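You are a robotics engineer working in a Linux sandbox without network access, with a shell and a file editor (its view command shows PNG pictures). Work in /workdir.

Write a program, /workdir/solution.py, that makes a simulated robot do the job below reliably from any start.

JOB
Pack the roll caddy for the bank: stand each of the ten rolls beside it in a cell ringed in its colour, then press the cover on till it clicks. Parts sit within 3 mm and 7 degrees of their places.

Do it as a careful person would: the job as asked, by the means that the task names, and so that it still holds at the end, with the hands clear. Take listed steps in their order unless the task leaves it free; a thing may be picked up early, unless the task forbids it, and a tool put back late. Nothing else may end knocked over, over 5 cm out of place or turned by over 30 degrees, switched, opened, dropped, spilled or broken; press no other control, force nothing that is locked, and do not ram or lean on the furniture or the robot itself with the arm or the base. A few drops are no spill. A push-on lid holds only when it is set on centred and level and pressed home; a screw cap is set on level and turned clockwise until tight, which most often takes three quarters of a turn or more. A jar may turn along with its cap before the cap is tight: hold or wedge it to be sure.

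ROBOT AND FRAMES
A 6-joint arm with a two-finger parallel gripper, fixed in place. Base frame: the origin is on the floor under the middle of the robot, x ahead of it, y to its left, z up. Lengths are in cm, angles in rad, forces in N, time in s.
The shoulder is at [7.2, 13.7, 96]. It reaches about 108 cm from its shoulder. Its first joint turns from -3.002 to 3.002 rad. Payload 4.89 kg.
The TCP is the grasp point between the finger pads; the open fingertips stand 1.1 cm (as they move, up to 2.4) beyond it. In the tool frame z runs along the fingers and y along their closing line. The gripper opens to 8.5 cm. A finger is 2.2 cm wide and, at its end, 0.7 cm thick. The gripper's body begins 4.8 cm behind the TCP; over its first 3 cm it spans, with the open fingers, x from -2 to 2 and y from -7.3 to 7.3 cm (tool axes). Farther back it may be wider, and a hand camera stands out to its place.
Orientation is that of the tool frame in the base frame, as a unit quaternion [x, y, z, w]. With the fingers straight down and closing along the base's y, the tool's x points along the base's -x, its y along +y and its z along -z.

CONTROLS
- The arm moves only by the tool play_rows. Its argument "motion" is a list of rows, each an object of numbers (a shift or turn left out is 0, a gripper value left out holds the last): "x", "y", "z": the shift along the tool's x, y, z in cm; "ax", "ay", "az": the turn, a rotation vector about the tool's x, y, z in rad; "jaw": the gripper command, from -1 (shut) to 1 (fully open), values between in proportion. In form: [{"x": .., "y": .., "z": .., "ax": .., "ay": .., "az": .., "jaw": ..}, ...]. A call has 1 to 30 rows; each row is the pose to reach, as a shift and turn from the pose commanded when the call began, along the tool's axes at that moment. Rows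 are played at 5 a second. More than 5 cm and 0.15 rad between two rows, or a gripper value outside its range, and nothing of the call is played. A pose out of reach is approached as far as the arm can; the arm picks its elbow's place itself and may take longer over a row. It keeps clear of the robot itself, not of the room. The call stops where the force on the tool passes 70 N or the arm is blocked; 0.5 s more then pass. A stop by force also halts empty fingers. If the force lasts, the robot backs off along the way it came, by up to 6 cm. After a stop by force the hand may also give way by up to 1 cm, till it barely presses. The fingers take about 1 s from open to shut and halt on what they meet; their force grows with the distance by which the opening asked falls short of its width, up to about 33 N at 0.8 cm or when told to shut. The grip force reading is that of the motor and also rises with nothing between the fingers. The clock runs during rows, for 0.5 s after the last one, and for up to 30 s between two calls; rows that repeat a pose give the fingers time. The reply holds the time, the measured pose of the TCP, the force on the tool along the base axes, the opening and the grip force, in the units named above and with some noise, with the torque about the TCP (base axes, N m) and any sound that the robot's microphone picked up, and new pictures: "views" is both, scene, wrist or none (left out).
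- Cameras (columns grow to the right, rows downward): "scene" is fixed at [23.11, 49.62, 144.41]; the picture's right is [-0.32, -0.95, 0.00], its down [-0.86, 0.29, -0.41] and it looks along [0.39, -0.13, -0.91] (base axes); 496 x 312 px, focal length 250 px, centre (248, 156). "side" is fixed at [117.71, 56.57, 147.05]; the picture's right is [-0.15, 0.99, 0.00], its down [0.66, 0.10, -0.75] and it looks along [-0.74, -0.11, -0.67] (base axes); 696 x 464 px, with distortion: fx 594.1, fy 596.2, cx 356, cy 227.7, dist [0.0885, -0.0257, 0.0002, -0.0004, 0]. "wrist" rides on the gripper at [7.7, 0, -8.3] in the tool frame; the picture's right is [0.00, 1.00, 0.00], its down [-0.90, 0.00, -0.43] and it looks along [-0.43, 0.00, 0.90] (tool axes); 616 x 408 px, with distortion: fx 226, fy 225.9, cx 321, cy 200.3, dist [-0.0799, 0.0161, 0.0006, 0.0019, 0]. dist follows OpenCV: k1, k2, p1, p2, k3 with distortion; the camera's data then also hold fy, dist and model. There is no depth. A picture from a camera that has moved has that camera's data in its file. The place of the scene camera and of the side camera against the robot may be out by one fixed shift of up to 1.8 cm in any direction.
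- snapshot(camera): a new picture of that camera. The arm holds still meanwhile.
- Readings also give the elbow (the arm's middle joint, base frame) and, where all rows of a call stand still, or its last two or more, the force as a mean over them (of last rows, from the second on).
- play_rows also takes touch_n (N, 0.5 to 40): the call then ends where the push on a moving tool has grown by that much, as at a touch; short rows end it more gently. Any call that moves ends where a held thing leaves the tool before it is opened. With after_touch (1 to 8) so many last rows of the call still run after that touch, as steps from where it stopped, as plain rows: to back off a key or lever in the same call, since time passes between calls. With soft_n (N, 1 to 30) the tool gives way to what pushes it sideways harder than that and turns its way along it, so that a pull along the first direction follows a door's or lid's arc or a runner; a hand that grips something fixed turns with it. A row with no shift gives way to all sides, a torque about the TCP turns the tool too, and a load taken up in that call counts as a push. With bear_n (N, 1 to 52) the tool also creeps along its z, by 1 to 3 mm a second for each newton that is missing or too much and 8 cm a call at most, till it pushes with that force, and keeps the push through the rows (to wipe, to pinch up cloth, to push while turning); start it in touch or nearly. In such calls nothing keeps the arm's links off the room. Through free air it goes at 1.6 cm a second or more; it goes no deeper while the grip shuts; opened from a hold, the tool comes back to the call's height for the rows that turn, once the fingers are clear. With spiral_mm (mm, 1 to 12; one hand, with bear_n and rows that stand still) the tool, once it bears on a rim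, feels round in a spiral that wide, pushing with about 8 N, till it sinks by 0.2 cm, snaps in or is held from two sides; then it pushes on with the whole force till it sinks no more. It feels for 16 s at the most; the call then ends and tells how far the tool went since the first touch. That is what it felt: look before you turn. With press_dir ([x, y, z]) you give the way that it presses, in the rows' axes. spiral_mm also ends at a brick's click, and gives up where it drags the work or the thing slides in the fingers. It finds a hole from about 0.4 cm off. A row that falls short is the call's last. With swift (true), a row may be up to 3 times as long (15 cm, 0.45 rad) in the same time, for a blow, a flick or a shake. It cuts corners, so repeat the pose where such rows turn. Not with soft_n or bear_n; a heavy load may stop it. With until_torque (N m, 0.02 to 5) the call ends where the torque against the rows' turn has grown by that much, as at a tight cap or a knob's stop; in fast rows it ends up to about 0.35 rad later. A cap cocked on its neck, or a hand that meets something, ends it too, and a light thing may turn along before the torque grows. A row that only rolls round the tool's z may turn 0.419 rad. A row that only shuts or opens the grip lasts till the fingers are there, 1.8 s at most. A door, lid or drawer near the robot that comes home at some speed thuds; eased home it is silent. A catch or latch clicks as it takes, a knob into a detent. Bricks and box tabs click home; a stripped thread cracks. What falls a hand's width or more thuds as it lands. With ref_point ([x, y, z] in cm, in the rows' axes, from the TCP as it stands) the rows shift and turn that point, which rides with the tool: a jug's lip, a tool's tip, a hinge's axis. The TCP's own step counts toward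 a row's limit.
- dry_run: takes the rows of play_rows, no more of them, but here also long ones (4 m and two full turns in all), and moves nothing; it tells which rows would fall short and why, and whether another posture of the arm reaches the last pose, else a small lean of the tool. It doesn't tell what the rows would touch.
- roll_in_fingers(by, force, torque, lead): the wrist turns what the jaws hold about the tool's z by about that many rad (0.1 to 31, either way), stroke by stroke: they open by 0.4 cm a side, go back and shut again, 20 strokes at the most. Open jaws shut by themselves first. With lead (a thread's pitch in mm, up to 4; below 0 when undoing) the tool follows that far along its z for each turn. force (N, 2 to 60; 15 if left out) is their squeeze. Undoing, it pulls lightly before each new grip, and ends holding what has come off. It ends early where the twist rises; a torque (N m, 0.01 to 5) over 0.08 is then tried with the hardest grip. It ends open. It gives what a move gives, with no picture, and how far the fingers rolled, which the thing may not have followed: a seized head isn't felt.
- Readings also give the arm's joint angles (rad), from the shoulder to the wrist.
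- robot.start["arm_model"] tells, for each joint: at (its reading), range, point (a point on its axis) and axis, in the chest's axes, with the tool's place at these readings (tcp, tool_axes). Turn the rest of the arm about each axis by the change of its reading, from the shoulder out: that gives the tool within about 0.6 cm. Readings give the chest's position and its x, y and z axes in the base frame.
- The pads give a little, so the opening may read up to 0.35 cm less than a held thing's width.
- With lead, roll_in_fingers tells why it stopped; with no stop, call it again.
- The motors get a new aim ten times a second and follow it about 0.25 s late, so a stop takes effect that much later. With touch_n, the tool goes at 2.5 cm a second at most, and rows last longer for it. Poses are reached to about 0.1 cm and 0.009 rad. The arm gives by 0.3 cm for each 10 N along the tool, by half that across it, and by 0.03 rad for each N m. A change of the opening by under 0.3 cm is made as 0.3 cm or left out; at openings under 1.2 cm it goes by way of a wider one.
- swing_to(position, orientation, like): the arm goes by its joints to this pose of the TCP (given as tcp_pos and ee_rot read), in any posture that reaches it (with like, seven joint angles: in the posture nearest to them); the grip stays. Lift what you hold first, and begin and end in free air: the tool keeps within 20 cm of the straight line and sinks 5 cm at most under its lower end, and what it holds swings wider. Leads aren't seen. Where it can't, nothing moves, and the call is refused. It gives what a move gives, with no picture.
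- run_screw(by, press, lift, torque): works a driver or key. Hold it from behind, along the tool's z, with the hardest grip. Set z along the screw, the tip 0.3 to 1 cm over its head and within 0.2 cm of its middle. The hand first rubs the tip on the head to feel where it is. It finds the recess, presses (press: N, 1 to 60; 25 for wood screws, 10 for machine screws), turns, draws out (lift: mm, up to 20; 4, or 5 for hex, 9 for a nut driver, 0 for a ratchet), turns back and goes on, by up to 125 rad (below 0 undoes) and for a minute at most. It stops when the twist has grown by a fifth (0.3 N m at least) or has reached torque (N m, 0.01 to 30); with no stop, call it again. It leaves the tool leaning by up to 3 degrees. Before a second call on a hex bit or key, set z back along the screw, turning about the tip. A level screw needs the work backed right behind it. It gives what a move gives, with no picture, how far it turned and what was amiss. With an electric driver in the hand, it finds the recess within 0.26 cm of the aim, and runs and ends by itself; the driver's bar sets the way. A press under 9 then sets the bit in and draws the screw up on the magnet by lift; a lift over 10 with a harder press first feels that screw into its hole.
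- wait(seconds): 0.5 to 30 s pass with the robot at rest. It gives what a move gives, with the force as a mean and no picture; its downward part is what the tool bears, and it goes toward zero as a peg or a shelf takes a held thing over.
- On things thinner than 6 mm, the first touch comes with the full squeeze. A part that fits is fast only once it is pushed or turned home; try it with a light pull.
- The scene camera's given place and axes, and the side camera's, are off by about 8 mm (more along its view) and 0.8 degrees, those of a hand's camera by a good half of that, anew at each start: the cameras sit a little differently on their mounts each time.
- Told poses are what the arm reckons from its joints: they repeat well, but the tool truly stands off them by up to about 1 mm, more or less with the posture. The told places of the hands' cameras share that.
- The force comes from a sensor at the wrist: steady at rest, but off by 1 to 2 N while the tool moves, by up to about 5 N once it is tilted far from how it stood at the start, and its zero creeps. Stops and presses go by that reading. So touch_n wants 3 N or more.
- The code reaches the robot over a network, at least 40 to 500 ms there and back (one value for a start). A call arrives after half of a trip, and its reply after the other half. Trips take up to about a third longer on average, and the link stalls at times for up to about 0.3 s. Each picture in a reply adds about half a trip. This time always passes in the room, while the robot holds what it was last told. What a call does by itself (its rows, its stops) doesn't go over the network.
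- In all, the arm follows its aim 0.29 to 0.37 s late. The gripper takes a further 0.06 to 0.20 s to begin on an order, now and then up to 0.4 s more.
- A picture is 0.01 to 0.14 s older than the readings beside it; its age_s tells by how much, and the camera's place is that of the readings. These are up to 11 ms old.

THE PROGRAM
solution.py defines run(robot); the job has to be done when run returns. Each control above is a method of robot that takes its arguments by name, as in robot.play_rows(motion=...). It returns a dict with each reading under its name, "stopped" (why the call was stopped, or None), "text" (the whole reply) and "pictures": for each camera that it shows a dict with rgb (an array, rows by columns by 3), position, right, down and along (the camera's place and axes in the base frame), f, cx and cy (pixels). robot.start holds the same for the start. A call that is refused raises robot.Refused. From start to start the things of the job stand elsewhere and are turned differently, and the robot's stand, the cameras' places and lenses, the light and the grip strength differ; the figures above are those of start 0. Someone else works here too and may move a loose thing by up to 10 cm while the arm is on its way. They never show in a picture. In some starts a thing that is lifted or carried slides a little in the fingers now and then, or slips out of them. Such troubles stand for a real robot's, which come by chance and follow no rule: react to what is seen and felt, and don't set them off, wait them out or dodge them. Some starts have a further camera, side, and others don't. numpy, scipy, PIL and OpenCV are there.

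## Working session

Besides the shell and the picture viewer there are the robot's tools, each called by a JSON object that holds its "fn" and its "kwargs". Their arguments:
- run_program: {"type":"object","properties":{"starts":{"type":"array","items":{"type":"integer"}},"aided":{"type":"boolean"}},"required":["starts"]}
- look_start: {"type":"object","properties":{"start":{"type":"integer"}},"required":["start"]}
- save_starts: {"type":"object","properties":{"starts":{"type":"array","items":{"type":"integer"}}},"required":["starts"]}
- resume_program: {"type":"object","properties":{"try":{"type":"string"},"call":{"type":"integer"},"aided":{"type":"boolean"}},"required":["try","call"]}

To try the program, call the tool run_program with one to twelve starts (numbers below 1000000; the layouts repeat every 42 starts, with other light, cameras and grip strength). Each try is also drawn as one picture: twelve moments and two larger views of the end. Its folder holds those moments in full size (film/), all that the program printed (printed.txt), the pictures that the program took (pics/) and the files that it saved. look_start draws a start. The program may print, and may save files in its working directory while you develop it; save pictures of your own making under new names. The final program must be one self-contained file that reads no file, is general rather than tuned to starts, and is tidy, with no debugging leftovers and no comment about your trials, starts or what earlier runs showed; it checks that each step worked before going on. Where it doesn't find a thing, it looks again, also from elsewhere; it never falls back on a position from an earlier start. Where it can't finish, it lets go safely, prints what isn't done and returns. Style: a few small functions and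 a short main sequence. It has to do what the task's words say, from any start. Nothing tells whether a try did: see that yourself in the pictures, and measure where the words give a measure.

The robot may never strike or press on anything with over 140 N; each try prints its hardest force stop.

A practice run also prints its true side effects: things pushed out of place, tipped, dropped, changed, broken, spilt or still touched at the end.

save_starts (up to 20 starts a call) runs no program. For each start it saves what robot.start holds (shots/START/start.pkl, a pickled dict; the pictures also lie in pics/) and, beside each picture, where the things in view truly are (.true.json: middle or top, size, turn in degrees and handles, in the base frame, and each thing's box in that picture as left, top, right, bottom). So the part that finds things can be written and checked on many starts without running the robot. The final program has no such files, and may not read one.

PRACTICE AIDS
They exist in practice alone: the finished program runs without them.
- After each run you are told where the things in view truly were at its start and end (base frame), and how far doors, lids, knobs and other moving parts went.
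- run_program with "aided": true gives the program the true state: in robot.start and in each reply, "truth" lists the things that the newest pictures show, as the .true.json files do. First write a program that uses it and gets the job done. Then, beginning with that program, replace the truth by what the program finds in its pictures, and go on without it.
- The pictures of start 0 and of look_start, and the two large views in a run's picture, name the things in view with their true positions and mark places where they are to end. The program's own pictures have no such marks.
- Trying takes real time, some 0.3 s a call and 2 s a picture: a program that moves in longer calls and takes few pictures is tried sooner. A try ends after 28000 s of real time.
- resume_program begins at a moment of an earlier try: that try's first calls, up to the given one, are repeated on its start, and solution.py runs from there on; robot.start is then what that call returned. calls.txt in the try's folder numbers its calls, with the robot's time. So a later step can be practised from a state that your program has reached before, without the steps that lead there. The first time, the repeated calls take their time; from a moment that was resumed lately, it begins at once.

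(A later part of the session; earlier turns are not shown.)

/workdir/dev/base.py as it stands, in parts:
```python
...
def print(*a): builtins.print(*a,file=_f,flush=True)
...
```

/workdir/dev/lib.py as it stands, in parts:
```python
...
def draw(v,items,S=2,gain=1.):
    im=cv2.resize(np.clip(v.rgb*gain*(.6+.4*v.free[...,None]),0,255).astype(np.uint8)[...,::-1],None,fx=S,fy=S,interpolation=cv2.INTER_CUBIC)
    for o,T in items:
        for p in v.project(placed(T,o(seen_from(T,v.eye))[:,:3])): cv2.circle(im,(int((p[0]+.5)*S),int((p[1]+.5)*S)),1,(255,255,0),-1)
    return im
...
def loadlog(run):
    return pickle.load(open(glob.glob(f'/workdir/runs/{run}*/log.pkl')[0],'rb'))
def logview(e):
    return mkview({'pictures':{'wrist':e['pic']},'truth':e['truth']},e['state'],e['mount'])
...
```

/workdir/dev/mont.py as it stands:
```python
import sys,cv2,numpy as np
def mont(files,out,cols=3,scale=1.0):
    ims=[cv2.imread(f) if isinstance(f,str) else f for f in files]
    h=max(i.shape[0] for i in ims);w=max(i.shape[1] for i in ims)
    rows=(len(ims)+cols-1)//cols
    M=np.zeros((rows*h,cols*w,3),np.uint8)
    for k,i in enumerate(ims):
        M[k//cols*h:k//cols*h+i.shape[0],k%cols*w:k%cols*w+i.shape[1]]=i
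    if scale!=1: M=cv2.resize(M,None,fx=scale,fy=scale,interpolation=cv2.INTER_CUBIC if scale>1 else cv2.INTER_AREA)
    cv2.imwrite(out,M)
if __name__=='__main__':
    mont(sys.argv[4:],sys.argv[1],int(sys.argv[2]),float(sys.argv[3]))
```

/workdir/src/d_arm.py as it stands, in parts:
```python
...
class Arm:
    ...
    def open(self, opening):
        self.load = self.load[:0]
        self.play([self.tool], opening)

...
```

```bash
cd /workdir && cat src/e_job.py dev/debug.py dev/lib.py dev/sum.py
```

```text
# ---------------------------------------------------------------- finding the things

SURVEYS = [(0, 0.6), (-0.9, 0.35), (0.9, 0.35)]


def find_caddy(arm):
    """Find the caddy and learn from it how the hand camera sits; look round the room if it is not where it seemed."""
    def sightings():
        yield [View(picture) for picture in arm.robot.start['pictures'].values()]
        for heading in np.radians([45, 0, 90, -45]):
            yield [arm.look_at(80 * level(heading) + USUAL_TABLE * UP, 45, heading + np.pi, 0.5)]

    for views in sightings():
        score, caddy = max((spot_caddy(view, (35, 0, USUAL_TABLE + CADDY_HEIGHT), 110, np.radians(range(0, 360, 6)), 0.4)
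                            for view in views), key=lambda found: found[0])
        if score > 0.4:
            inward = bearing(caddy[:3, 3]) + np.pi
            views = [arm.look_at(caddy[:3, 3], distance, inward + turn, slant)
                     for distance, turn, slant in ((23, -2.2, -0.1), (24, -1.2, 0.2), (28, 0, 0.7), (24, 1.3, 0.3))]
            try:
                arm.mount, caddy = calibrate(views, caddy)
            except Trouble:
                continue
            arm.table = table_height(caddy)
            return caddy
    raise Trouble('the caddy was not found')


def best_fit(views, outline, guesses, spread, **options):
    return max((fit(views, outline, guess, spread, **options) for guess in guesses), key=lambda found: found.support)


def find_rolls(views, caddy, colour):
    """The rolls of this colour that are in their cells, and the likeliest places of the others."""
    seats = np.array([seat(caddy, cell, colour) for cell in CELLS])
    sunk = roll_likeness(views, colour, seats[:, :3, 3], seats[:, :3, 2], sunk=True)
    note('sunk', colour, np.round(sunk, 2))
    seated = [Roll(colour, place) for cell, place, score in zip(CELLS, seats, sunk) if score > 0.2 and cell.colour == colour]
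    strays = [Roll(colour, place) for cell, place, score in zip(CELLS, seats, sunk) if score > 0.35 and cell.colour != colour]
    missing = sum(cell.colour == colour for cell in CELLS) - len(seated)
    floor = grid(55, 55, 0.3).reshape(-1, 3) + caddy[:3, 3] - CADDY_HEIGHT * UP
    floor = floor[(abs(seen_from(caddy, floor)[:, :2]) > CADDY_BASE).any(1)]
    found = []
    if missing:
        guesses = [roll_guesses(views, colour, floor, False), roll_guesses(views, colour, floor + REST_HEIGHT / 2 * UP, True)]
        for likeness, roll in spot_rolls(views, colour, guesses, 0.12)[:8]:
            exact = fit(views, roll_outline(colour), roll.pose, on_table(0.2, 0) if stands(roll) else (0.2, 0.2, 0.2, 0, 0, 0.05))
            found.append((likeness, exact.support, roll._replace(pose=exact.pose)))
    note('found', colour, found)
    found.sort(key=lambda item: -item[0] * item[1])
    return seated, (strays + [roll for likeness, support, roll in found if support > 0.5])[:missing]


def survey(arm, scene, turn, slant):
    """Look over the table from three places and find the caddy, the cover and the rolls."""
    inward = bearing(scene.caddy[:3, 3]) + np.pi
    middle = scene.caddy[:3, 3] + 6 * level(inward)
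    views = [arm.look_at(middle + side * level(inward + np.pi / 2), 32, inward + turn, slant) for side in (16, -6, -26)]
    _, spotted = spot_caddy(views[1], scene.caddy[:3, 3], 28, bearing(scene.caddy[:3, 0]) + np.radians(range(-45, 46, 3)))
    caddy = best_fit(views, caddy_outline, [scene.caddy, spotted], on_table(0.3, 0.02),
                     hiding=[roll_points(roll) for roll in scene.seated])
    note('caddy', caddy)
    if caddy.support < 0.45:
        raise Trouble('the caddy is not clear in the pictures')
    _, spotted = spot_cover(views, raised(caddy.pose, -CADDY_HEIGHT)[:3, 3], 38)
    cover = fit(views, cover_outline, spotted, on_table(0.3, 0.04))
    note('cover', cover)
    if cover.support < 0.35:
        raise Trouble('the cover is not clear in the pictures')
    seated, loose = zip(*(find_rolls(views, caddy.pose, colour) for colour in KINDS))
    return Scene(caddy.pose, cover.pose, sum(loose, []), sum(seated, []))


def full_survey(arm, scene, first):
    """Survey the table, and again from elsewhere while a roll is not accounted for."""
    scenes = []
    for turn, slant in SURVEYS[first:] + SURVEYS[:first]:
        scenes.append(survey(arm, scene, turn, slant))
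        if len(scenes[-1].loose + scenes[-1].seated) == len(CELLS):
            break
        note('INCOMPLETE', len(scenes[-1].loose), len(scenes[-1].seated))
    return max(scenes, key=lambda scene: len(scene.loose + scene.seated))


# ---------------------------------------------------------------- handling

# What the hand needs to know of a roll or the cover.
Part = namedtuple('Part', 'name outline points width')
COVER = Part('cover', cover_outline, cover_points(np.eye(4)), 2 * HANDLE[0])


def roll_part(colour):
    return Part(colour + ' roll', roll_outline(colour), roll_points(Roll(colour, np.eye(4))), 2 * KINDS[colour].radius)


def take(arm, part, plan, turn_doubt):
    """Check the part's place from close by and grip it; return the grip as it turned out."""
    arm.travel(plan.thing @ plan.grip, part.width + TAKING_GAP)
    found = fit([arm.look()], part.outline, plan.thing, on_table(0.2, turn_doubt))
    note('take', part.name, found, plan.thing)
    if found.support < 0.45:
        raise Trouble(f'the {part.name} is not where it was seen')
    goal = found.pose @ plan.grip
    arm.travel(goal)
    if arm.lower(goal) > 0.35:
        raise Trouble(f'the fingers met something over the {part.name}')
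    arm.play([arm.tool], 0)
    note('gripped', arm.state['opening'], arm.state['grasp_force'], arm.state['contact_force'])
    if not -0.4 < arm.state['opening'] - part.width < 0.25:
        arm.open(max(arm.state['opening'], part.width) + RELEASE_GAP)
        raise Trouble(f'the fingers missed the {part.name}')
    grip = plan.grip @ pose(seen_from(goal, arm.tool[:3, 3]) * (1, 0, 1))
    arm.load = seen_from(grip, part.points)
    return grip


def check_grip(arm, view, part, grip):
    """The grip that the picture shows, which differs if the part has slid or swung between the pads."""
    held, pads = arm.tool @ np.linalg.inv(grip), arm.tool @ pose((0, 0, 1.6))
    steady = fit([view], part.outline, held, (0.04, 0.04, 0.04, 0.004, 0.004, 0.004), pads)
    swung = [pads @ pose(turn=(0, angle, 0)) @ np.linalg.inv(pads) @ held for angle in np.linspace(-0.6, 0.6, 13)]
    fits = [fit([view], part.outline, guess, (0.4, 0.04, 0.4, 0.004, 0.05, 0.004), pads) for guess in swung]
    fits = [found for found in fits if np.hypot(*seen_from(found.pose, view.eye)[:2]) > 3 or part is COVER]
    slid = max(fits + [steady], key=lambda found: found.support)
    note('grip', part.name, steady, slid, held)
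    if slid.support > steady.support + 0.2:
        note('SLID', np.round(seen_from(arm.tool, slid.pose[:3, 3]) - seen_from(arm.tool, held[:3, 3]), 2), float(np.arccos(min(1, slid.pose[:3, 2] @ held[:3, 2]))))
    grip = np.linalg.inv((slid if slid.support > steady.support + 0.2 else steady).pose) @ arm.tool
    arm.load = seen_from(grip, part.points)
    return grip


def line_up(arm, scene, part, grip, places, but):
    """Hover over the best of these places at the caddy; return the grip and the place as seen from there."""
    opening = part.width + RELEASE_GAP
    for _ in range(3):
        put = best_frame(scene, places, grip, opening, but)
        if put.score == -np.inf:
            break
        arm.travel(put.thing @ grip)
        view = arm.look()
        grip = check_grip(arm, view, part, grip)
        if best_frame(scene, put.thing[None], grip, opening, but).score < put.score - 0.5:
            continue
        hiding = [roll_points(roll) for roll in scene.seated] + ([] if part is COVER else [placed(arm.tool, arm.load)])
        caddy = fit([view], caddy_outline, scene.caddy, (0.2, 0.2, 0.08, 0.002, 0.002, 0.01), hiding=hiding)
        note('lineup', caddy, scene.caddy)
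        if caddy.support < 0.55:
            raise Trouble('the caddy is not where it was seen')
        seen = caddy.pose @ np.linalg.inv(scene.caddy) @ put.thing
        return grip, pose(seen[:3, 3], UP * bearing(seen[:3, 0]))
    raise Trouble(f'there is no room to set the {part.name} in place')


def slide_in(arm, goal, depth):
    """Lower the load by its last `depth` into place, feeling for the way in if it lands on the edge."""
    arm.travel(goal)
    gap = arm.lower(raised(goal, depth + 0.6)) + depth + 0.6
    for _ in range(2):
        if depth / 2 < gap < depth + 0.9:
            gap = arm.lower(raised(goal, -0.3), 0.2) - 0.3
            note('lowered', np.round(arm.tool[:3, 3] - goal[:3, 3], 2), arm.state['contact_force'])
    if depth / 2 < gap < depth + 1.5:
        arm.bear(6, spiral_mm=4)
        note('SPIRAL', np.round(arm.tool[:3, 3] - goal[:3, 3], 2), arm.state['contact_force'], arm.state['stopped'])
    return arm.tool[2, 3] - goal[2, 3] < depth / 2


def set_down(arm, part, grip, place):
    arm.travel(place @ grip)
    arm.lower(raised(place @ grip, 0.6))
    arm.lower(raised(place @ grip, -1.0), 0.15)
    arm.open(part.width + RELEASE_GAP)


def pack_roll(arm, scene, roll, plan):
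    part = roll_part(roll.colour)
    grip = take(arm, part, plan, 0 if stands(roll) else 0.03)
    try:
        for _ in range(3):
            grip, place = line_up(arm, scene, part, grip, free_seats(scene, roll.colour), roll)
            if slide_in(arm, place @ grip, CELL_DEPTH):
                return arm.open(part.width + RELEASE_GAP)
        raise Trouble(f'the {part.name} does not go into its cell')
    finally:
        if len(arm.load):
            set_down(arm, part, grip, plan.thing)


def handle_next_roll(arm, scene, spots):
    """Pack one roll, the standing and short ones first; if none can be stood up from where it lies, move one."""
    rolls = sorted(scene.loose, key=lambda roll: (not stands(roll), KINDS[roll.colour].length))
    for roll in rolls:
        plan = plan_packing(scene, roll)
        if plan.score > -np.inf:
            return pack_roll(arm, scene, roll, plan)
    for roll in itertools.filterfalse(stands, rolls):
        plan, rest = plan_moving(scene, roll, spots)
        if plan.score > -np.inf:
            part = roll_part(roll.colour)
            return set_down(arm, part, take(arm, part, plan, 0.03), rest)
    raise Trouble('no roll was found that the hand can take')


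def fit_cover(arm, scene):
    plan = plan_covering(scene)
    if plan.score == -np.inf:
        raise Trouble('the hand cannot get at the cover')
    grip = take(arm, COVER, plan, 0.02)
    arm.clicked = False
    try:
        for _ in range(4):
            grip, place = line_up(arm, scene, COVER, grip, closed_cover(scene.caddy) @ SPINS[::18], scene.cover)
            if slide_in(arm, place @ grip, LEDGE_DEPTH):
                for force in (27, 35, 43):
                    arm.bear(force)
                    note('press', force, np.round(arm.tool[:3, 3] - (place @ grip)[:3, 3], 2), arm.state['contact_force'], arm.clicked)
                    if arm.clicked:
                        break
                arm.bear(2)
                note('eased', np.round(arm.tool[:3, 3] - (place @ grip)[:3, 3], 2), arm.state['contact_force'])
                if arm.clicked:
                    return arm.open(COVER.width + TAKING_GAP)
        raise Trouble('the cover does not click on')
    finally:
        if len(arm.load):
            set_down(arm, COVER, grip, plan.thing)


def run(robot):
    arm = Arm(robot)
    scene, spots, failures = Scene(find_caddy(arm), None, [], []), [], 0
    while failures < 6:
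        try:
            scene = full_survey(arm, scene, failures % 3)
            spots = spots or [roll.pose[:3, 3] for roll in scene.loose if stands(roll)]
            if len(scene.seated) < len(CELLS):
                handle_next_roll(arm, scene, spots)
            else:
                fit_cover(arm, scene)
                break
        except Trouble as trouble:
            print(trouble)
            note('TROUBLE', trouble)
            failures += 1
    arm.travel(raised(arm.tool, 10))


# ---- development only
import pickle, time
_out = open('out.txt', 'w'); _log = []; _now = {'truth': [], 'arm': None, 'all': {}}
np.set_printoptions(suppress=True, linewidth=250)
def _err(T, name=None):
    c = T[:3, 3].copy(); best = None
    for t in _now['truth'] or []:
        if name and name not in t['name']: continue
        p = np.array(t['centre'], float)
        if t['name'] == 'roll caddy': p[2] += 1.8
        if t['name'] == 'caddy cover': c = placed(T, (0, 0, 4.6))
        d = c - p; c = T[:3, 3].copy()
        if best is None or np.linalg.norm(d) < np.linalg.norm(best): best = d
    return '' if best is None else 'e' + str(np.round(best, 2))
def _fmt(a):
    if isinstance(a, Fit): return 'S%.2f%s' % (a.support, _fmt(a.pose))
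    if isinstance(a, Roll): return ('|' if stands(a) else '-') + _fmt(a.pose)
    if isinstance(a, np.ndarray) and a.shape == (4, 4): return str(np.round(a[:3, 3], 2)) + _err(a)
    if isinstance(a, (list, tuple)): return '(' + ' '.join(map(_fmt, a)) + ')'
    if isinstance(a, (float, np.floating)): return '%.2f' % a
    return str(a)
def note(*a):
    _out.write('%.0f v%d c%d ' % (_now['arm'].state['clock'], len(_log) - 1, _now.get('calls', 0)) + ' '.join(map(_fmt, a)) + '\n'); _out.flush()
    if _log: _log[-1]['notes'].append(a if a[0] != 'TROUBLE' else (a[0], str(a[1])))
def _plain(a):
    if isinstance(a, Fit): return ('Fit', a.pose, a.support)
    if isinstance(a, (list, tuple)): return [_plain(x) for x in a]
    return a
class _Robot:
    def __init__(s, r): s.r = r; s.start = r.start; s.Refused = r.Refused
    def play_rows(s, **k):
        _now['calls'] = _now.get('calls', 0) + 1
        r = s.r.play_rows(**k)
        extra = [l for l in r['text'].split('\n') if l.startswith('heard')]
        if extra or (r['stopped'] and 'changed by as much' not in r['stopped']): note('REPLY', r['stopped'], extra, r['tcp_pos'], r['opening'])
        return r
    def snapshot(s, **k):
        _now['calls'] = _now.get('calls', 0) + 1
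        r = s.r.snapshot(**k); a = _now['arm']; _now['truth'] = r.get('truth')
        _log.append(dict(pic=r['pictures'][k['camera']], truth=r.get('truth'), mount=a.mount, load=a.load, notes=[],
                         state={n: a.state[n] for n in ('tcp_pos', 'ee_rot', 'opening', 'clock', 'joint angles')}))
        return r
_run, _init = run, Arm.__init__
def _new(self, robot): _init(self, robot); _now['arm'] = self
Arm.__init__ = _new
def run(robot):
    t0 = time.time()
    try: _run(_Robot(robot))
    finally:
        note('END', time.time() - t0)
        for e in _log: e['notes'] = _plain(e['notes'])
        pickle.dump(_log, open('log.pkl', 'wb'))
import sys,pickle,time,glob,os; sys.path.insert(0,'/workdir/dev')
for _f in sorted(glob.glob('/workdir/src/*.py')): exec(compile(open(_f).read(),_f,'exec'))
from mont import mont
def note(*a): pass
np.set_printoptions(suppress=True,linewidth=200)
def mkview(r,l,mount=np.eye(4)):
    v=View(r['pictures']['wrist']); v.pose=v.told@mount
    v.tool=pose(l['tcp_pos'],Rotation.from_quat(l['ee_rot']).as_rotvec())
    v.free=v.without([placed(v.tool,list(itertools.product(*b))) for b in hand_boxes(l['opening'])[:9]]); v.truth=r.get('truth'); return v
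def tpose(t):
    if 'coin roll' in t['name']:
        return pose(t['centre'],turn_onto(UP,level(np.radians(t['yaw']+90)) if t['tilt']>45 else UP))
    return pose(np.r_[t['centre'][:2],t['foot_top_z'][t['name']=='roll caddy']],UP*np.radians(t['yaw']))
def draw(v,items,S=2,gain=1.):
    im=cv2.resize(np.clip(v.rgb*gain*(.6+.4*v.free[...,None]),0,255).astype(np.uint8)[...,::-1],None,fx=S,fy=S,interpolation=cv2.INTER_CUBIC)
    for o,T in items:
        for p in v.project(placed(T,o(seen_from(T,v.eye))[:,:3])): cv2.circle(im,(int((p[0]+.5)*S),int((p[1]+.5)*S)),1,(255,255,0),-1)
    return im
def dyaw(A,B): return (np.degrees(bearing(A[:3,0])-bearing(B[:3,0]))+90)%180-90
def loadlog(run):
    return pickle.load(open(glob.glob(f'/workdir/runs/{run}*/log.pkl')[0],'rb'))
def logview(e):
    return mkview({'pictures':{'wrist':e['pic']},'truth':e['truth']},e['state'],e['mount'])
def crop(im,x0,y0,x1,y1,S): return im[y0*S:y1*S,x0*S:x1*S]
class Fake:
    def __init__(s,T): s.T=T; s.start=s.st(); s.n=0; s.path=[]
    def st(s): return dict(tcp_pos=s.T[:3,3].round(2),ee_rot=Rotation.from_matrix(s.T[:3,:3]).as_quat().round(3),opening=2,stopped=None,text='')
    def play_rows(s,motion,**k):
        P=[np.eye(4)]+[pose([r[a] for a in 'xyz'],[r['a'+a] for a in 'xyz']) for r in motion]
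        d=[np.linalg.norm(a[:3,3]-b[:3,3]) for a,b in zip(P,P[1:])]; t=[Rotation.from_matrix(a[:3,:3].T@b[:3,:3]).magnitude() for a,b in zip(P,P[1:])]
        s.worst=np.maximum(getattr(s,'worst',0),[max(d),max(t)]); s.path+=[s.T@p for p in P[1:]]
        if getattr(s,'talk',0): print(len(motion),k,round(max(d),2),round(max(t),3))
        s.T=s.T@P[-1]; return s.st()
import sys,glob,re
for d in sorted(glob.glob(f'/workdir/runs/{sys.argv[1]}*')):
    L=open(d+'/out.txt').read().split('\n'); g=lambda k:[l for l in L if f' {k} ' in l]
    print('==',d.split('/')[-1],'takes',len(g('take')),'spirals',len(g('SPIRAL')),'snap' if g('snap)') else 'NO SNAP',L[-2][:40])
    for l in L:
        if re.search(sys.argv[2] if len(sys.argv)>2 else ' (TROUBLE|REPLY|SPIRAL|SLID|INCOMPLETE) ',l) and 'it sank' not in l.split('SPIRAL')[0] and 'None (heard: snap)' not in l: print('  ',l.split('stopped in row 6: it sank')[0][:200])
```

View /workdir/start0/pics/000_side.png

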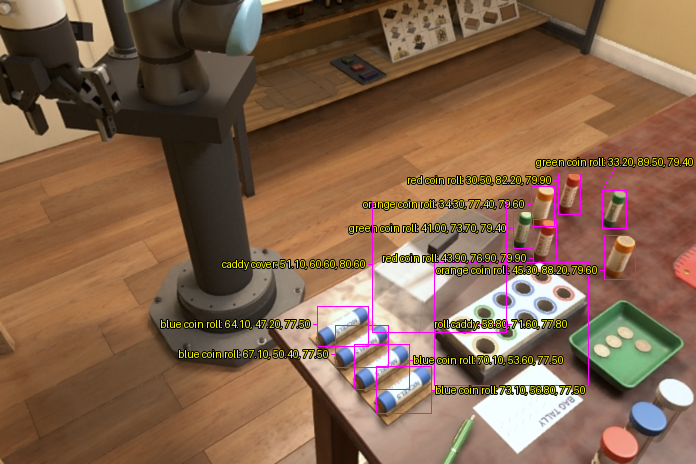

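```bash
cd /workdir && python dev/sum.py 011 && ls runs/011_start14
```

```text
== 011_start13 takes 12 spirals 2 snap 730 v62 c257 END 674.78
   380 v38 c139 SLID [ 0.22  0.04 -0.26] 0.03
   475 v43 c166 SPIRAL [ 0.5   0.21 -0.11] (1.40 -2.90 3.30) None
   719 v62 c252 SPIRAL [ 0.05 -0.02  0.12] (-0.40 -0.20 -0.30) 
== 011_start14 takes 12 spirals 1 snap 626 v74 c272 END 677.36
   92 v12 c39 REPLY stopped in row 7: the held thing left the tool; the commanded pose is now the measured one () (41.56 70.04 93.68) 0.00
   94 v12 c39 TROUBLE the load slipped out of the fingers
   102 v15 c45 INCOMPLETE 7 1
   156 v23 c70 INCOMPLETE 6 2
   213 v31 c95 INCOMPLETE 6 3
   269 v39 c121 INCOMPLETE 5 4
   362 v49 c158 SLID [-0.02  0.02  0.08] 0.10
   462 v59 c201 SLID [ 0.07  0.02 -0.17] 0.06
   517 v64 c223 SLID [ 0.22  0.02 -0.32] 0.02
   568 v69 c244 SLID [ 0.04  0.01 -0.17] 0.09
   619 v74 c268 SPIRAL [-0.01  0.02  0.7 ] (-0.60 1.20 0.00) 
== 011_start15 takes 13 spirals 1 snap 697 v72 c287 END 678.61
   121 v16 c52 INCOMPLETE 7 2
   136 v19 c58 INCOMPLETE 7 2
   689 v72 c282 SPIRAL [0.08 0.03 0.07] (-0.20 -0.70 0.50) 
== 011_start16 takes 12 spirals 0 snap 602 v71 c257 END 639.40
   180 v22 c77 REPLY stopped in row 7: the held thing left the tool; the commanded pose is now the measured one (heard: thud) (37.15 66.27 94.08) 0.00
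   182 v22 c77 TROUBLE the load slipped out of the fingers
   192 v25 c83 INCOMPLETE 6 3
   207 v28 c89 INCOMPLETE 6 3
   266 v36 c114 INCOMPLETE 5 4
   543 v66 c230 SLID [ 0.05 -0.01  0.16] 0.05
   584 v71 c249 SLID [-0.11 -0.05  0.56] 0.01
== 011_start17 takes 13 spirals 0 snap 631 v69 c274 END 633.34
   368 v43 c162 SLID [ 0.15 -0.03 -0.19] 0.05
   568 v61 c245 REPLY stopped in row 7: the held thing left the tool; the commanded pose is now the measured one () (57.30 55.68 96.27) 4.32
   572 v61 c246 TROUBLE the load slipped out of the fingers
   579 v64 c252 TROUBLE the cover is not clear in the pictures
== 011_start18 takes 11 spirals 2 snap 576 v58 c238 END 627.61
   131 v13 c46 SPIRAL [-0.04  0.04 -0.02] (-1.60 -1.00 6.20) None
   568 v58 c233 SPIRAL [0.02 0.1  0.11] (0.10 -1.00 0.70) 
== 011_start19 takes 11 spirals 0 snap 512 v58 c232 END 558.41
== 011_start20 takes 14 spirals 3 snap 700 v70 c296 END 710.03
   330 v38 c144 SPIRAL [ 0.15  0.09 -0.1 ] (-2.70 -1.00 4.10) 
   364 v42 c160 TROUBLE the fingers missed the blue roll
   419 v47 c182 SPIRAL [-0.02  0.18 -0.08] (0.80 -1.90 3.50) 
   692 v70 c291 SPIRAL [0.02 0.04 0.16] (-1.70 -1.30 1.40) 
== 011_start21 takes 12 spirals 0 snap 578 v62 c242 END 602.33
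   230 v27 c96 REPLY stopped in row 5: the held thing left the tool; the commanded pose is now the measured one () (35.66 72.34 91.44) 0.00
   232 v27 c96 TROUBLE the load slipped out of the fingers
   356 v42 c150 SLID [ 0.02 -0.01 -0.06] 0.08
   408 v47 c171 SLID [ 0.09  0.   -0.32] 0.12
== 011_start41 takes 18 spirals 0 snap 872 v89 c357 END 787.38
   96 v12 c39 REPLY stopped in row 5: the held thing left the tool; the commanded pose is now the measured one () (41.28 70.39 91.00) 0.00
   98 v12 c39 TROUBLE the load slipped out of the fingers
   106 v15 c45 INCOMPLETE 7 1
   140 v19 c58 REPLY stopped in row 5: the held thing left the tool; the commanded pose is now the measured one (heard: thud) (54.73 63.11 93.89) 0.00
   142 v19 c58 TROUBLE the load slipped out of the fingers
   211 v28 c89 REPLY stopped in row 7: the held thing left the tool; the commanded pose is now the measured one (heard: thud) (52.32 80.24 94.01) 0.00
   213 v28 c89 TROUBLE the load slipped out of the fingers
   481 v57 c202 SLID [-0.03 -0.02  0.16] 0.06
   702 v75 c287 SLID [-0.14 -0.06  0.16] 0.08
calls.txt
film
film.png
log.pkl
out.txt
pics
printed.txt
solution.py
```

```bash
cd /workdir && grep -n -E " v(15|18|23|26) " runs/011_start14/out.txt | cut -c1-420; cat dev/mont.py; cat > /tmp/v.py <<'E'
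import sys; sys.path.insert(0,'/workdir/dev')
from lib import *
L=loadlog(sys.argv[1]); idx=[int(a) for a in sys.argv[2:]]
ims=[draw(logview(L[i]),[],1) for i in idx]
rows=[np.hstack((ims[i:i+3]+[ims[0]*0]*2)[:3]) for i in range(0,len(ims),3)]
cv2.imwrite('/tmp/v.png',np.vstack(rows))
E
python /tmp/v.py 011_start14 13 14 15 16 17 18
```

```text
30:102 v15 c45 caddy S0.89[54.78 59.24 79.49]
31:102 v15 c45 cover S0.60[46.71 48.51 75.89]
32:102 v15 c45 sunk green [ 0.    0.    0.    0.    0.01  0.02  0.69  0.   -0.05  0.  ]
33:102 v15 c45 found green ((0.82 0.80 -[38.61 72.4  76.86]) (0.36 0.36 |[ 64.46 109.94  79.34]) (0.23 0.29 -[53.87 76.78 76.88]) (0.23 0.40 |[ 65.84 111.13  79.34]) (0.16 0.41 |[ 64.26 113.31  79.34]) (0.16 0.35 -[56.04 79.52 76.82]) (0.13 0.33 -[62.49 54.7  76.93]))
34:102 v15 c45 sunk orange [0.   0.   0.   0.01 0.   0.   0.   0.01 0.01 0.  ]
35:102 v15 c45 found orange ((0.45 0.91 |[39.82 81.38 79.49]) (0.19 0.38 -[ 69.48 106.65  77.47]) (0.17 0.49 -[ 68.15 112.27  77.75]) (0.14 0.37 -[ 64.1  101.39  77.32]) (0.14 0.34 |[103.35 108.23  79.49]))
36:102 v15 c45 sunk red [0. 0. 0. 0. 0. 0. 0. 0. 0. 0.]
37:102 v15 c45 found red ((0.40 0.82 |[38.69 65.1  79.79]) (0.24 0.27 |[77.98 70.38 79.79]) (0.21 0.32 |[93.49 70.65 79.79]) (0.19 0.31 -[97.06 69.09 76.94]) (0.13 0.10 -[ 43.38 100.31  77.37]))
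38:102 v15 c45 sunk blue [0.01 0.   0.   0.   0.   0.   0.   0.   0.   0.  ]
39:102 v15 c45 found blue ((0.79 0.87 -[61.15 38.06 77.24]) (0.77 0.83 -[67.55 44.12 77.27]) (0.76 0.89 -[64.34 41.09 77.26]) (0.62 0.83 -[57.93 35.08 77.3 ]) (0.25 0.24 |[73.63 74.59 79.89]) (0.19 0.28 |[92.93 72.04 79.89]))
40:102 v15 c45 INCOMPLETE 7 1
41:117 v18 c51 caddy S0.94[54.79 59.31 79.49]
42:117 v18 c51 cover S0.80[46.69 48.51 75.89]
43:117 v18 c51 sunk green [0.   0.   0.   0.   0.   0.   0.71 0.   0.   0.  ]
44:117 v18 c51 found green ((0.83 0.91 -[38.62 72.42 76.9 ]) (0.33 0.37 |[ 64.91 110.2   79.34]) (0.30 0.29 -[57.29 80.59 77.18]) (0.30 0.29 -[54.41 75.84 76.97]) (0.20 0.29 |[ 64.88 112.35  79.34]) (0.18 0.26 -[61.9  73.35 76.88]) (0.17 0.31 |[56.26 77.66 79.34]) (0.13 0.23 |[58.19 75.69 79.34]))
45:117 v18 c51 sunk orange [-0.01  0.    0.    0.    0.    0.    0.    0.    0.    0.  ]
46:117 v18 c51 found orange ((0.73 0.86 |[39.81 81.35 79.49]) (0.56 0.86 |[32.02 72.48 79.49]) (0.23 0.36 -[85.13 48.64 77.16]) (0.19 0.23 -[80.69 37.65 77.35]) (0.15 0.47 -[ 70.23 107.01  77.48]) (0.13 0.32 |[108.67 109.2   79.49]) (0.12 0.42 -[ 76.63 112.44  77.49]) (0.12 0.34 |[ 74.08 113.9   79.49]))
47:117 v18 c51 sunk red [0. 0. 0. 0. 0. 0. 0. 0. 0. 0.]
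48:117 v18 c51 found red ((0.46 0.76 |[38.69 65.07 79.79]) (0.36 0.77 |[28.02 78.68 79.79]) (0.29 0.28 |[77.61 70.65 79.79]) (0.18 0.37 |[95.65 68.87 79.79]) (0.13 0.20 |[93.38 67.15 79.79]))
49:117 v18 c51 sunk blue [0. 0. 0. 0. 0. 0. 0. 0. 0. 0.]
50:117 v18 c51 found blue ((0.80 0.80 -[61.05 38.14 77.25]) (0.79 0.84 -[57.83 35.12 77.24]) (0.79 0.83 -[67.52 44.2  77.24]) (0.78 0.83 -[64.29 41.19 77.18]) (0.38 0.36 -[102.46  77.71  77.16]) (0.33 0.23 |[73.49 74.65 79.89]) (0.32 0.23 |[94.97 71.4  79.89]) (0.31 0.16 |[97.7  67.37 79.89]))
56:156 v23 c70 caddy S0.94[54.81 59.27 79.49]
57:156 v23 c70 cover S0.72[46.74 48.54 75.89]
58:156 v23 c70 sunk green [ 0.    0.    0.    0.    0.01  0.01  0.72  0.   -0.07  0.  ]
59:156 v23 c70 found green ((0.85 0.85 -[38.63 72.43 76.86]) (0.33 0.30 |[ 65.02 109.77  79.34]) (0.24 0.32 -[54.1  76.14 76.68]) (0.23 0.37 |[ 66.33 111.92  79.34]) (0.17 0.30 -[56.11 79.17 76.94]) (0.14 0.36 |[ 64.32 113.39  79.34]) (0.14 0.37 -[62.49 54.72 76.89]) (0.13 0.19 |[61.49 72.88 79.34]))
60:156 v23 c70 sunk orange [0.   0.   0.   0.01 0.   0.01 0.   0.01 0.03 0.76]
61:156 v23 c70 found orange ((0.20 0.45 -[ 67.9  103.68  77.34]) (0.17 0.42 -[ 67.22 111.9   77.36]) (0.14 0.30 |[103.69 108.59  79.49]))
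62:156 v23 c70 sunk red [0. 0. 0. 0. 0. 0. 0. 0. 0. 0.]
63:156 v23 c70 found red ((0.42 0.84 |[38.7  65.11 79.79]) (0.22 0.33 -[97.3  68.77 77.03]) (0.22 0.29 |[77.98 70.4  79.79]) (0.20 0.35 |[93.85 71.17 79.79]) (0.13 0.28 |[92.05 69.99 79.79]) (0.12 0.12 -[ 43.41 100.35  77.41]))
64:156 v23 c70 sunk blue [ 0.01  0.    0.    0.   -0.    0.    0.    0.    0.    0.  ]
65:156 v23 c70 found blue ((0.80 0.86 -[61.16 38.09 77.25]) (0.77 0.85 -[67.57 44.13 77.27]) (0.75 0.86 -[64.38 41.09 77.24]) (0.55 0.82 -[57.96 35.12 77.32]) (0.26 0.25 |[74.31 74.81 79.89]) (0.18 0.23 -[82.38 78.02 77.29]) (0.13 0.32 -[102.25  83.88  77.23]) (0.12 0.26 |[93.19 71.98 79.89]))
66:156 v23 c70 INCOMPLETE 6 2
67:172 v26 c76 caddy S0.92[54.8  59.33 79.49]
68:172 v26 c76 cover S0.83[46.7  48.52 75.89]
69:172 v26 c76 sunk green [0.   0.   0.   0.   0.   0.   0.79 0.   0.   0.  ]
70:172 v26 c76 found green ((0.85 0.93 -[38.61 72.46 76.87]) (0.34 0.37 |[ 64.88 110.14  79.34]) (0.29 0.25 -[57.09 80.66 77.18]) (0.28 0.34 -[54.31 75.75 77.07]) (0.20 0.34 |[ 64.96 112.03  79.34]) (0.17 0.23 -[62.62 74.22 77.06]) (0.16 0.29 |[55.93 78.17 79.34]) (0.14 0.24 -[57.95 72.68 77.06]))
71:172 v26 c76 sunk orange [-0.01  0.    0.    0.    0.    0.    0.    0.    0.    0.84]
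72:172 v26 c76 found orange ((0.60 0.87 |[32.01 72.5  79.49]) (0.23 0.43 -[ 67.72 104.23  77.31]) (0.23 0.26 |[ 74.9  114.47  79.49]) (0.22 0.27 -[79.39 38.91 77.3 ]) (0.17 0.18 -[67.87 28.98 77.39]) (0.16 0.27 -[62.98 55.09 77.36]) (0.16 0.24 -[86.16 48.91 77.52]) (0.15 0.40 |[ 78.56 111.43  79.49]))
73:172 v26 c76 sunk red [0. 0. 0. 0. 0. 0. 0. 0. 0. 0.]
74:172 v26 c76 found red ((0.44 0.81 |[38.68 65.09 79.79]) (0.36 0.73 |[27.99 78.69 79.79]) (0.28 0.31 |[77.59 70.78 79.79]) (0.20 0.41 |[95.7  68.87 79.79]) (0.14 0.18 |[93.32 67.17 79.79]) (0.14 0.30 |[93.   65.63 79.79]))
75:172 v26 c76 sunk blue [0. 0. 0. 0. 0. 0. 0. 0. 0. 0.]
76:172 v26 c76 found blue ((0.80 0.78 -[61.07 38.15 77.22]) (0.79 0.86 -[57.84 35.14 77.22]) (0.78 0.83 -[67.53 44.2  77.27]) (0.78 0.85 -[64.31 41.2  77.18]) (0.35 0.31 -[102.52  77.68  77.16]) (0.33 0.25 |[73.54 74.63 79.89]) (0.32 0.18 |[93.77 71.29 79.89]) (0.31 0.21 |[97.61 67.51 79.89]))
import sys,cv2,numpy as np
def mont(files,out,cols=3,scale=1.0):
    ims=[cv2.imread(f) if isinstance(f,str) else f for f in files]
    h=max(i.shape[0] for i in ims);w=max(i.shape[1] for i in ims)
    rows=(len(ims)+cols-1)//cols
    M=np.zeros((rows*h,cols*w,3),np.uint8)
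    for k,i in enumerate(ims):
        M[k//cols*h:k//cols*h+i.shape[0],k%cols*w:k%cols*w+i.shape[1]]=i
    if scale!=1: M=cv2.resize(M,None,fx=scale,fy=scale,interpolation=cv2.INTER_CUBIC if scale>1 else cv2.INTER_AREA)
    cv2.imwrite(out,M)
if __name__=='__main__':
    mont(sys.argv[4:],sys.argv[1],int(sys.argv[2]),float(sys.argv[3]))
```

View /tmp/v.png

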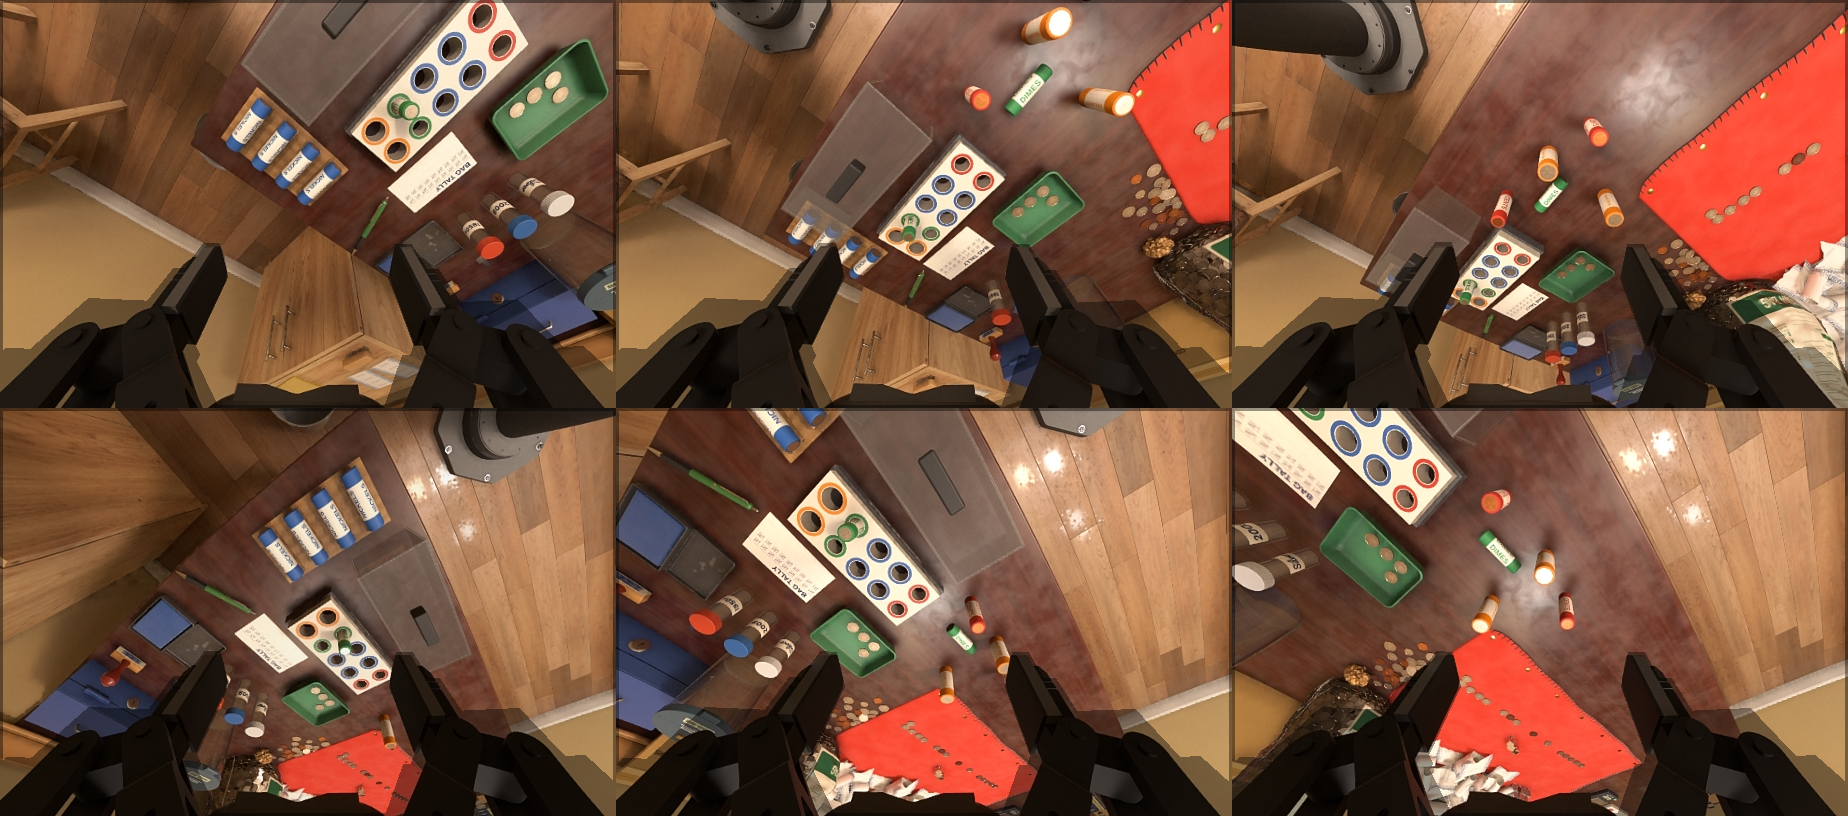

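```bash
cd /workdir && grep -n -E " v(60|61|64|67|68|69) " runs/011_start17/out.txt | grep -v -E "sunk|found" | cut -c1-300; python /tmp/v.py 011_start17 62 63 64 65 66 67; grep -n -E " v(41|42|45|46) " runs/011_start20/out.txt | grep -v -E "sunk" | cut -c1-400
```

```text
166:554 v60 c239 caddy S0.89[65.93 64.43 79.51]
167:554 v60 c239 cover S0.63[57.35 55.86 75.91]
176:563 v61 c241 take cover S0.79[57.41 55.87 75.91] [57.35 55.86 75.91]
177:568 v61 c244 gripped 5.99 43.20 (0.40 -1.40 0.50)
178:568 v61 c245 REPLY stopped in row 7: the held thing left the tool; the commanded pose is now the measured one () (57.30 55.68 96.27) 4.32
179:572 v61 c246 TROUBLE the load slipped out of the fingers
180:579 v64 c252 caddy S0.87[65.98 64.45 79.51]
181:579 v64 c252 cover S0.33[64.94 64.35 75.91]
182:579 v64 c252 TROUBLE the cover is not clear in the pictures
183:594 v67 c258 caddy S0.92[65.92 64.43 79.51]
184:594 v67 c258 cover S0.95[57.46 55.8  75.91]
193:603 v68 c260 take cover S0.76[57.52 55.76 75.91] [57.46 55.8  75.91]
194:610 v68 c263 gripped 5.99 42.90 (-1.20 -1.90 1.00)
195:613 v69 c266 grip cover S0.78[65.92 64.49 86.37] S0.80[65.92 64.49 86.38] [65.92 64.49 86.35]
196:613 v69 c266 lineup S0.91[65.91 64.46 79.52] [65.92 64.43 79.51]
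197:623 v69 c269 lowered [-0.02  0.01  0.12] (0.00 -1.20 -0.70)
198:623 v69 c270 REPLY None (heard: snap) (65.78 64.35 87.99) 5.99
199:625 v69 c270 press 27 [ 0.    0.01 -0.01] (-4.70 -3.10 23.10) True
200:626 v69 c271 eased [ 0.    0.01 -0.02] (-1.70 1.00 -0.40)
201:631 v69 c274 END 633.34
109:340 v41 c152 caddy S0.83[65.59 63.21 79.55]
110:340 v41 c152 cover S0.74[55.33 54.89 75.95]
112:340 v41 c152 found green ()
114:340 v41 c152 found orange ()
116:340 v41 c152 found red ()
118:340 v41 c152 found blue ((0.84 0.88 -[72.44 42.54 77.28]) (0.80 0.92 -[78.14 49.37 77.29]) (0.80 0.86 -[75.32 45.97 77.24]) (0.30 0.30 |[84.98 78.63 79.95]) (0.27 0.18 |[105.73  70.03  79.95]) (0.23 0.22 |[102.85  73.85  79.95]) (0.20 0.22 |[94.94 80.06 79.95]) (0.19 0.22 |[99.   75.67 79.95]))
119:353 v42 c155 take blue roll S0.86[72.32 42.56 77.28] [72.44 42.54 77.28]
120:363 v42 c159 gripped 2.67 33.70 (3.80 -1.90 1.90)
121:364 v42 c160 TROUBLE the fingers missed the blue roll
122:374 v45 c167 caddy S0.89[65.65 63.23 79.55]
123:374 v45 c167 cover S0.86[55.34 54.92 75.95]
125:374 v45 c167 found green ()
127:374 v45 c167 found orange ()
129:374 v45 c167 found red ()
131:374 v45 c167 found blue ((0.78 0.95 -[78.07 49.23 77.36]) (0.76 0.87 -[72.43 42.46 77.26]) (0.76 0.92 -[75.25 45.85 77.31]) (0.23 0.26 |[85.1  78.17 79.95]) (0.18 0.39 |[110.38  86.25  79.95]) (0.14 0.21 -[93.12 81.06 77.07]))
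132:384 v46 c169 take blue roll S0.84[72.31 42.57 77.26] [72.43 42.46 77.26]
133:394 v46 c173 gripped 2.20 34.50 (3.00 -2.30 6.20)
```

View /tmp/v.png

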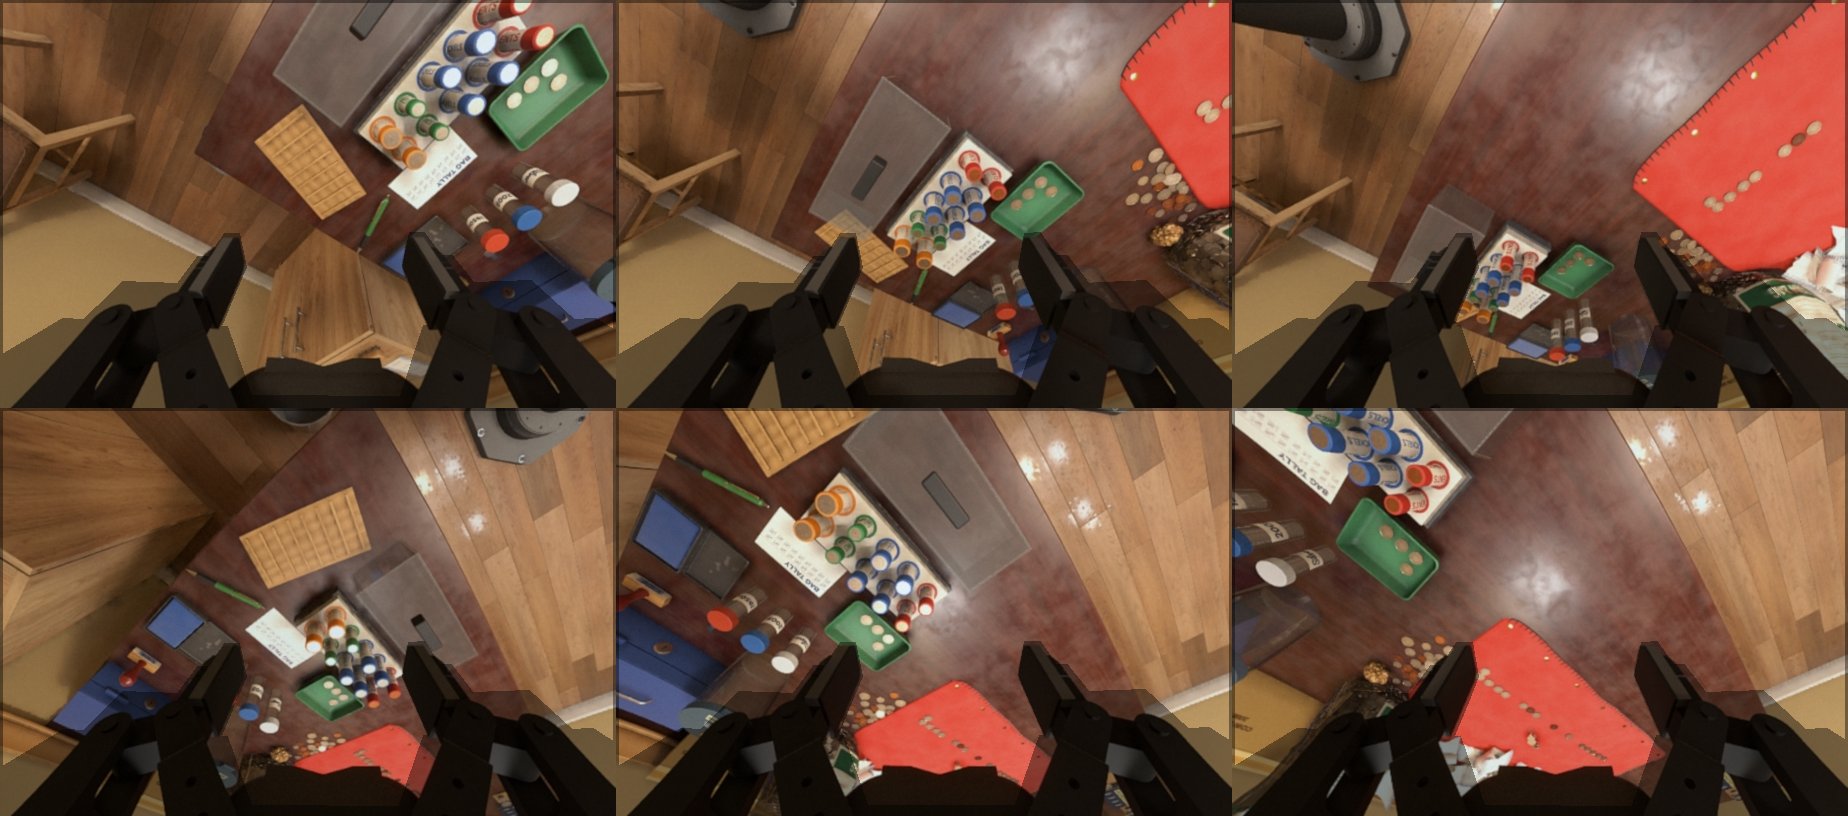

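```bash
cd /workdir && for d in runs/011_start*; do echo $d; grep -A1 -h "take blue" $d/out.txt | grep gripped | awk '{printf "%s/%s%s%s ", $5,$7,$8,$9}'; echo; done; cat > dev/drift.py <<'E'
import sys,glob,re,numpy as np
for d in sorted(glob.glob(f'/workdir/runs/{sys.argv[1]}*')):
    L=open(d+'/out.txt').read().split('\n'); out=[]
    for key in ('caddy','cover'):
        P=[(l.split()[1],np.array(re.search(r'\[(.*?)\]',l).group(1).split(),float)) for l in L if re.search(rf'c\d+ {key} S',l)]
        out+=[f'{key} {b[0]} {np.round(b[1]-a[1],1)[:2]}' for a,b in zip(P,P[1:]) if np.linalg.norm(b[1]-a[1])>.4]
    print(d[-12:],out)
E
python dev/drift.py 011; cat runs/011_start20/printed.txt | tail -5
```

```text
runs/011_start13
2.20/(0.301.000.50) 2.20/(0.401.800.70) 2.20/(0.100.100.40) 2.20/(1.300.700.10) 2.20/(1.601.30-0.90) 
runs/011_start14
2.20/(1.900.401.20) 2.20/(0.90-0.201.50) 2.20/(1.000.302.20) 2.20/(1.80-1.402.10) 
runs/011_start15
2.20/(2.303.003.00) 2.20/(2.303.201.40) 2.20/(0.901.001.40) 2.20/(-1.70-2.300.00) 2.24/(-0.90-0.302.20) 2.20/(-2.40-2.50-0.30) 
runs/011_start16
2.20/(-0.702.104.20) 2.20/(1.202.502.20) 2.20/(1.602.303.00) 2.20/(1.002.902.80) 
runs/011_start17
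2.20/(-3.801.602.00) 2.20/(-3.402.000.90) 2.20/(-2.402.402.00) 2.20/(-2.700.401.20) 2.23/(3.40-3.802.60) 
runs/011_start18
2.20/(2.30-2.300.50) 2.20/(2.90-2.402.70) 2.24/(2.40-1.800.60) 2.20/(0.70-3.501.90) 
runs/011_start19
2.20/(1.80-0.70-0.30) 2.20/(2.300.40-1.10) 2.20/(2.80-0.60-0.10) 2.20/(2.00-0.40-1.00) 
runs/011_start20
2.25/(5.60-1.104.60) 2.67/(3.80-1.901.90) 2.20/(3.00-2.306.20) 2.20/(-1.80-0.400.00) 2.20/(-2.30-0.606.90) 2.20/(-0.60-0.301.20) 2.20/(-2.00-0.606.70) 
runs/011_start21
2.21/(1.801.500.30) 2.21/(1.501.100.00) 2.21/(1.201.600.80) 2.21/(1.401.300.30) 
runs/011_start41
2.19/(0.500.300.50) 2.19/(-5.901.90-4.30) 2.19/(1.601.700.80) 2.19/(-7.102.20-3.70) 2.19/(0.300.201.30) 2.19/(-6.501.80-3.50) 2.19/(0.000.202.90) 2.19/(-6.602.70-3.90) 
/011_start13 []
/011_start14 []
/011_start15 []
/011_start16 []
/011_start17 ['cover v64 [7.6 8.5]', 'cover v67 [-7.5 -8.5]']
/011_start18 []
/011_start19 []
/011_start20 []
/011_start21 []
/011_start41 []
the fingers missed the blue roll
```

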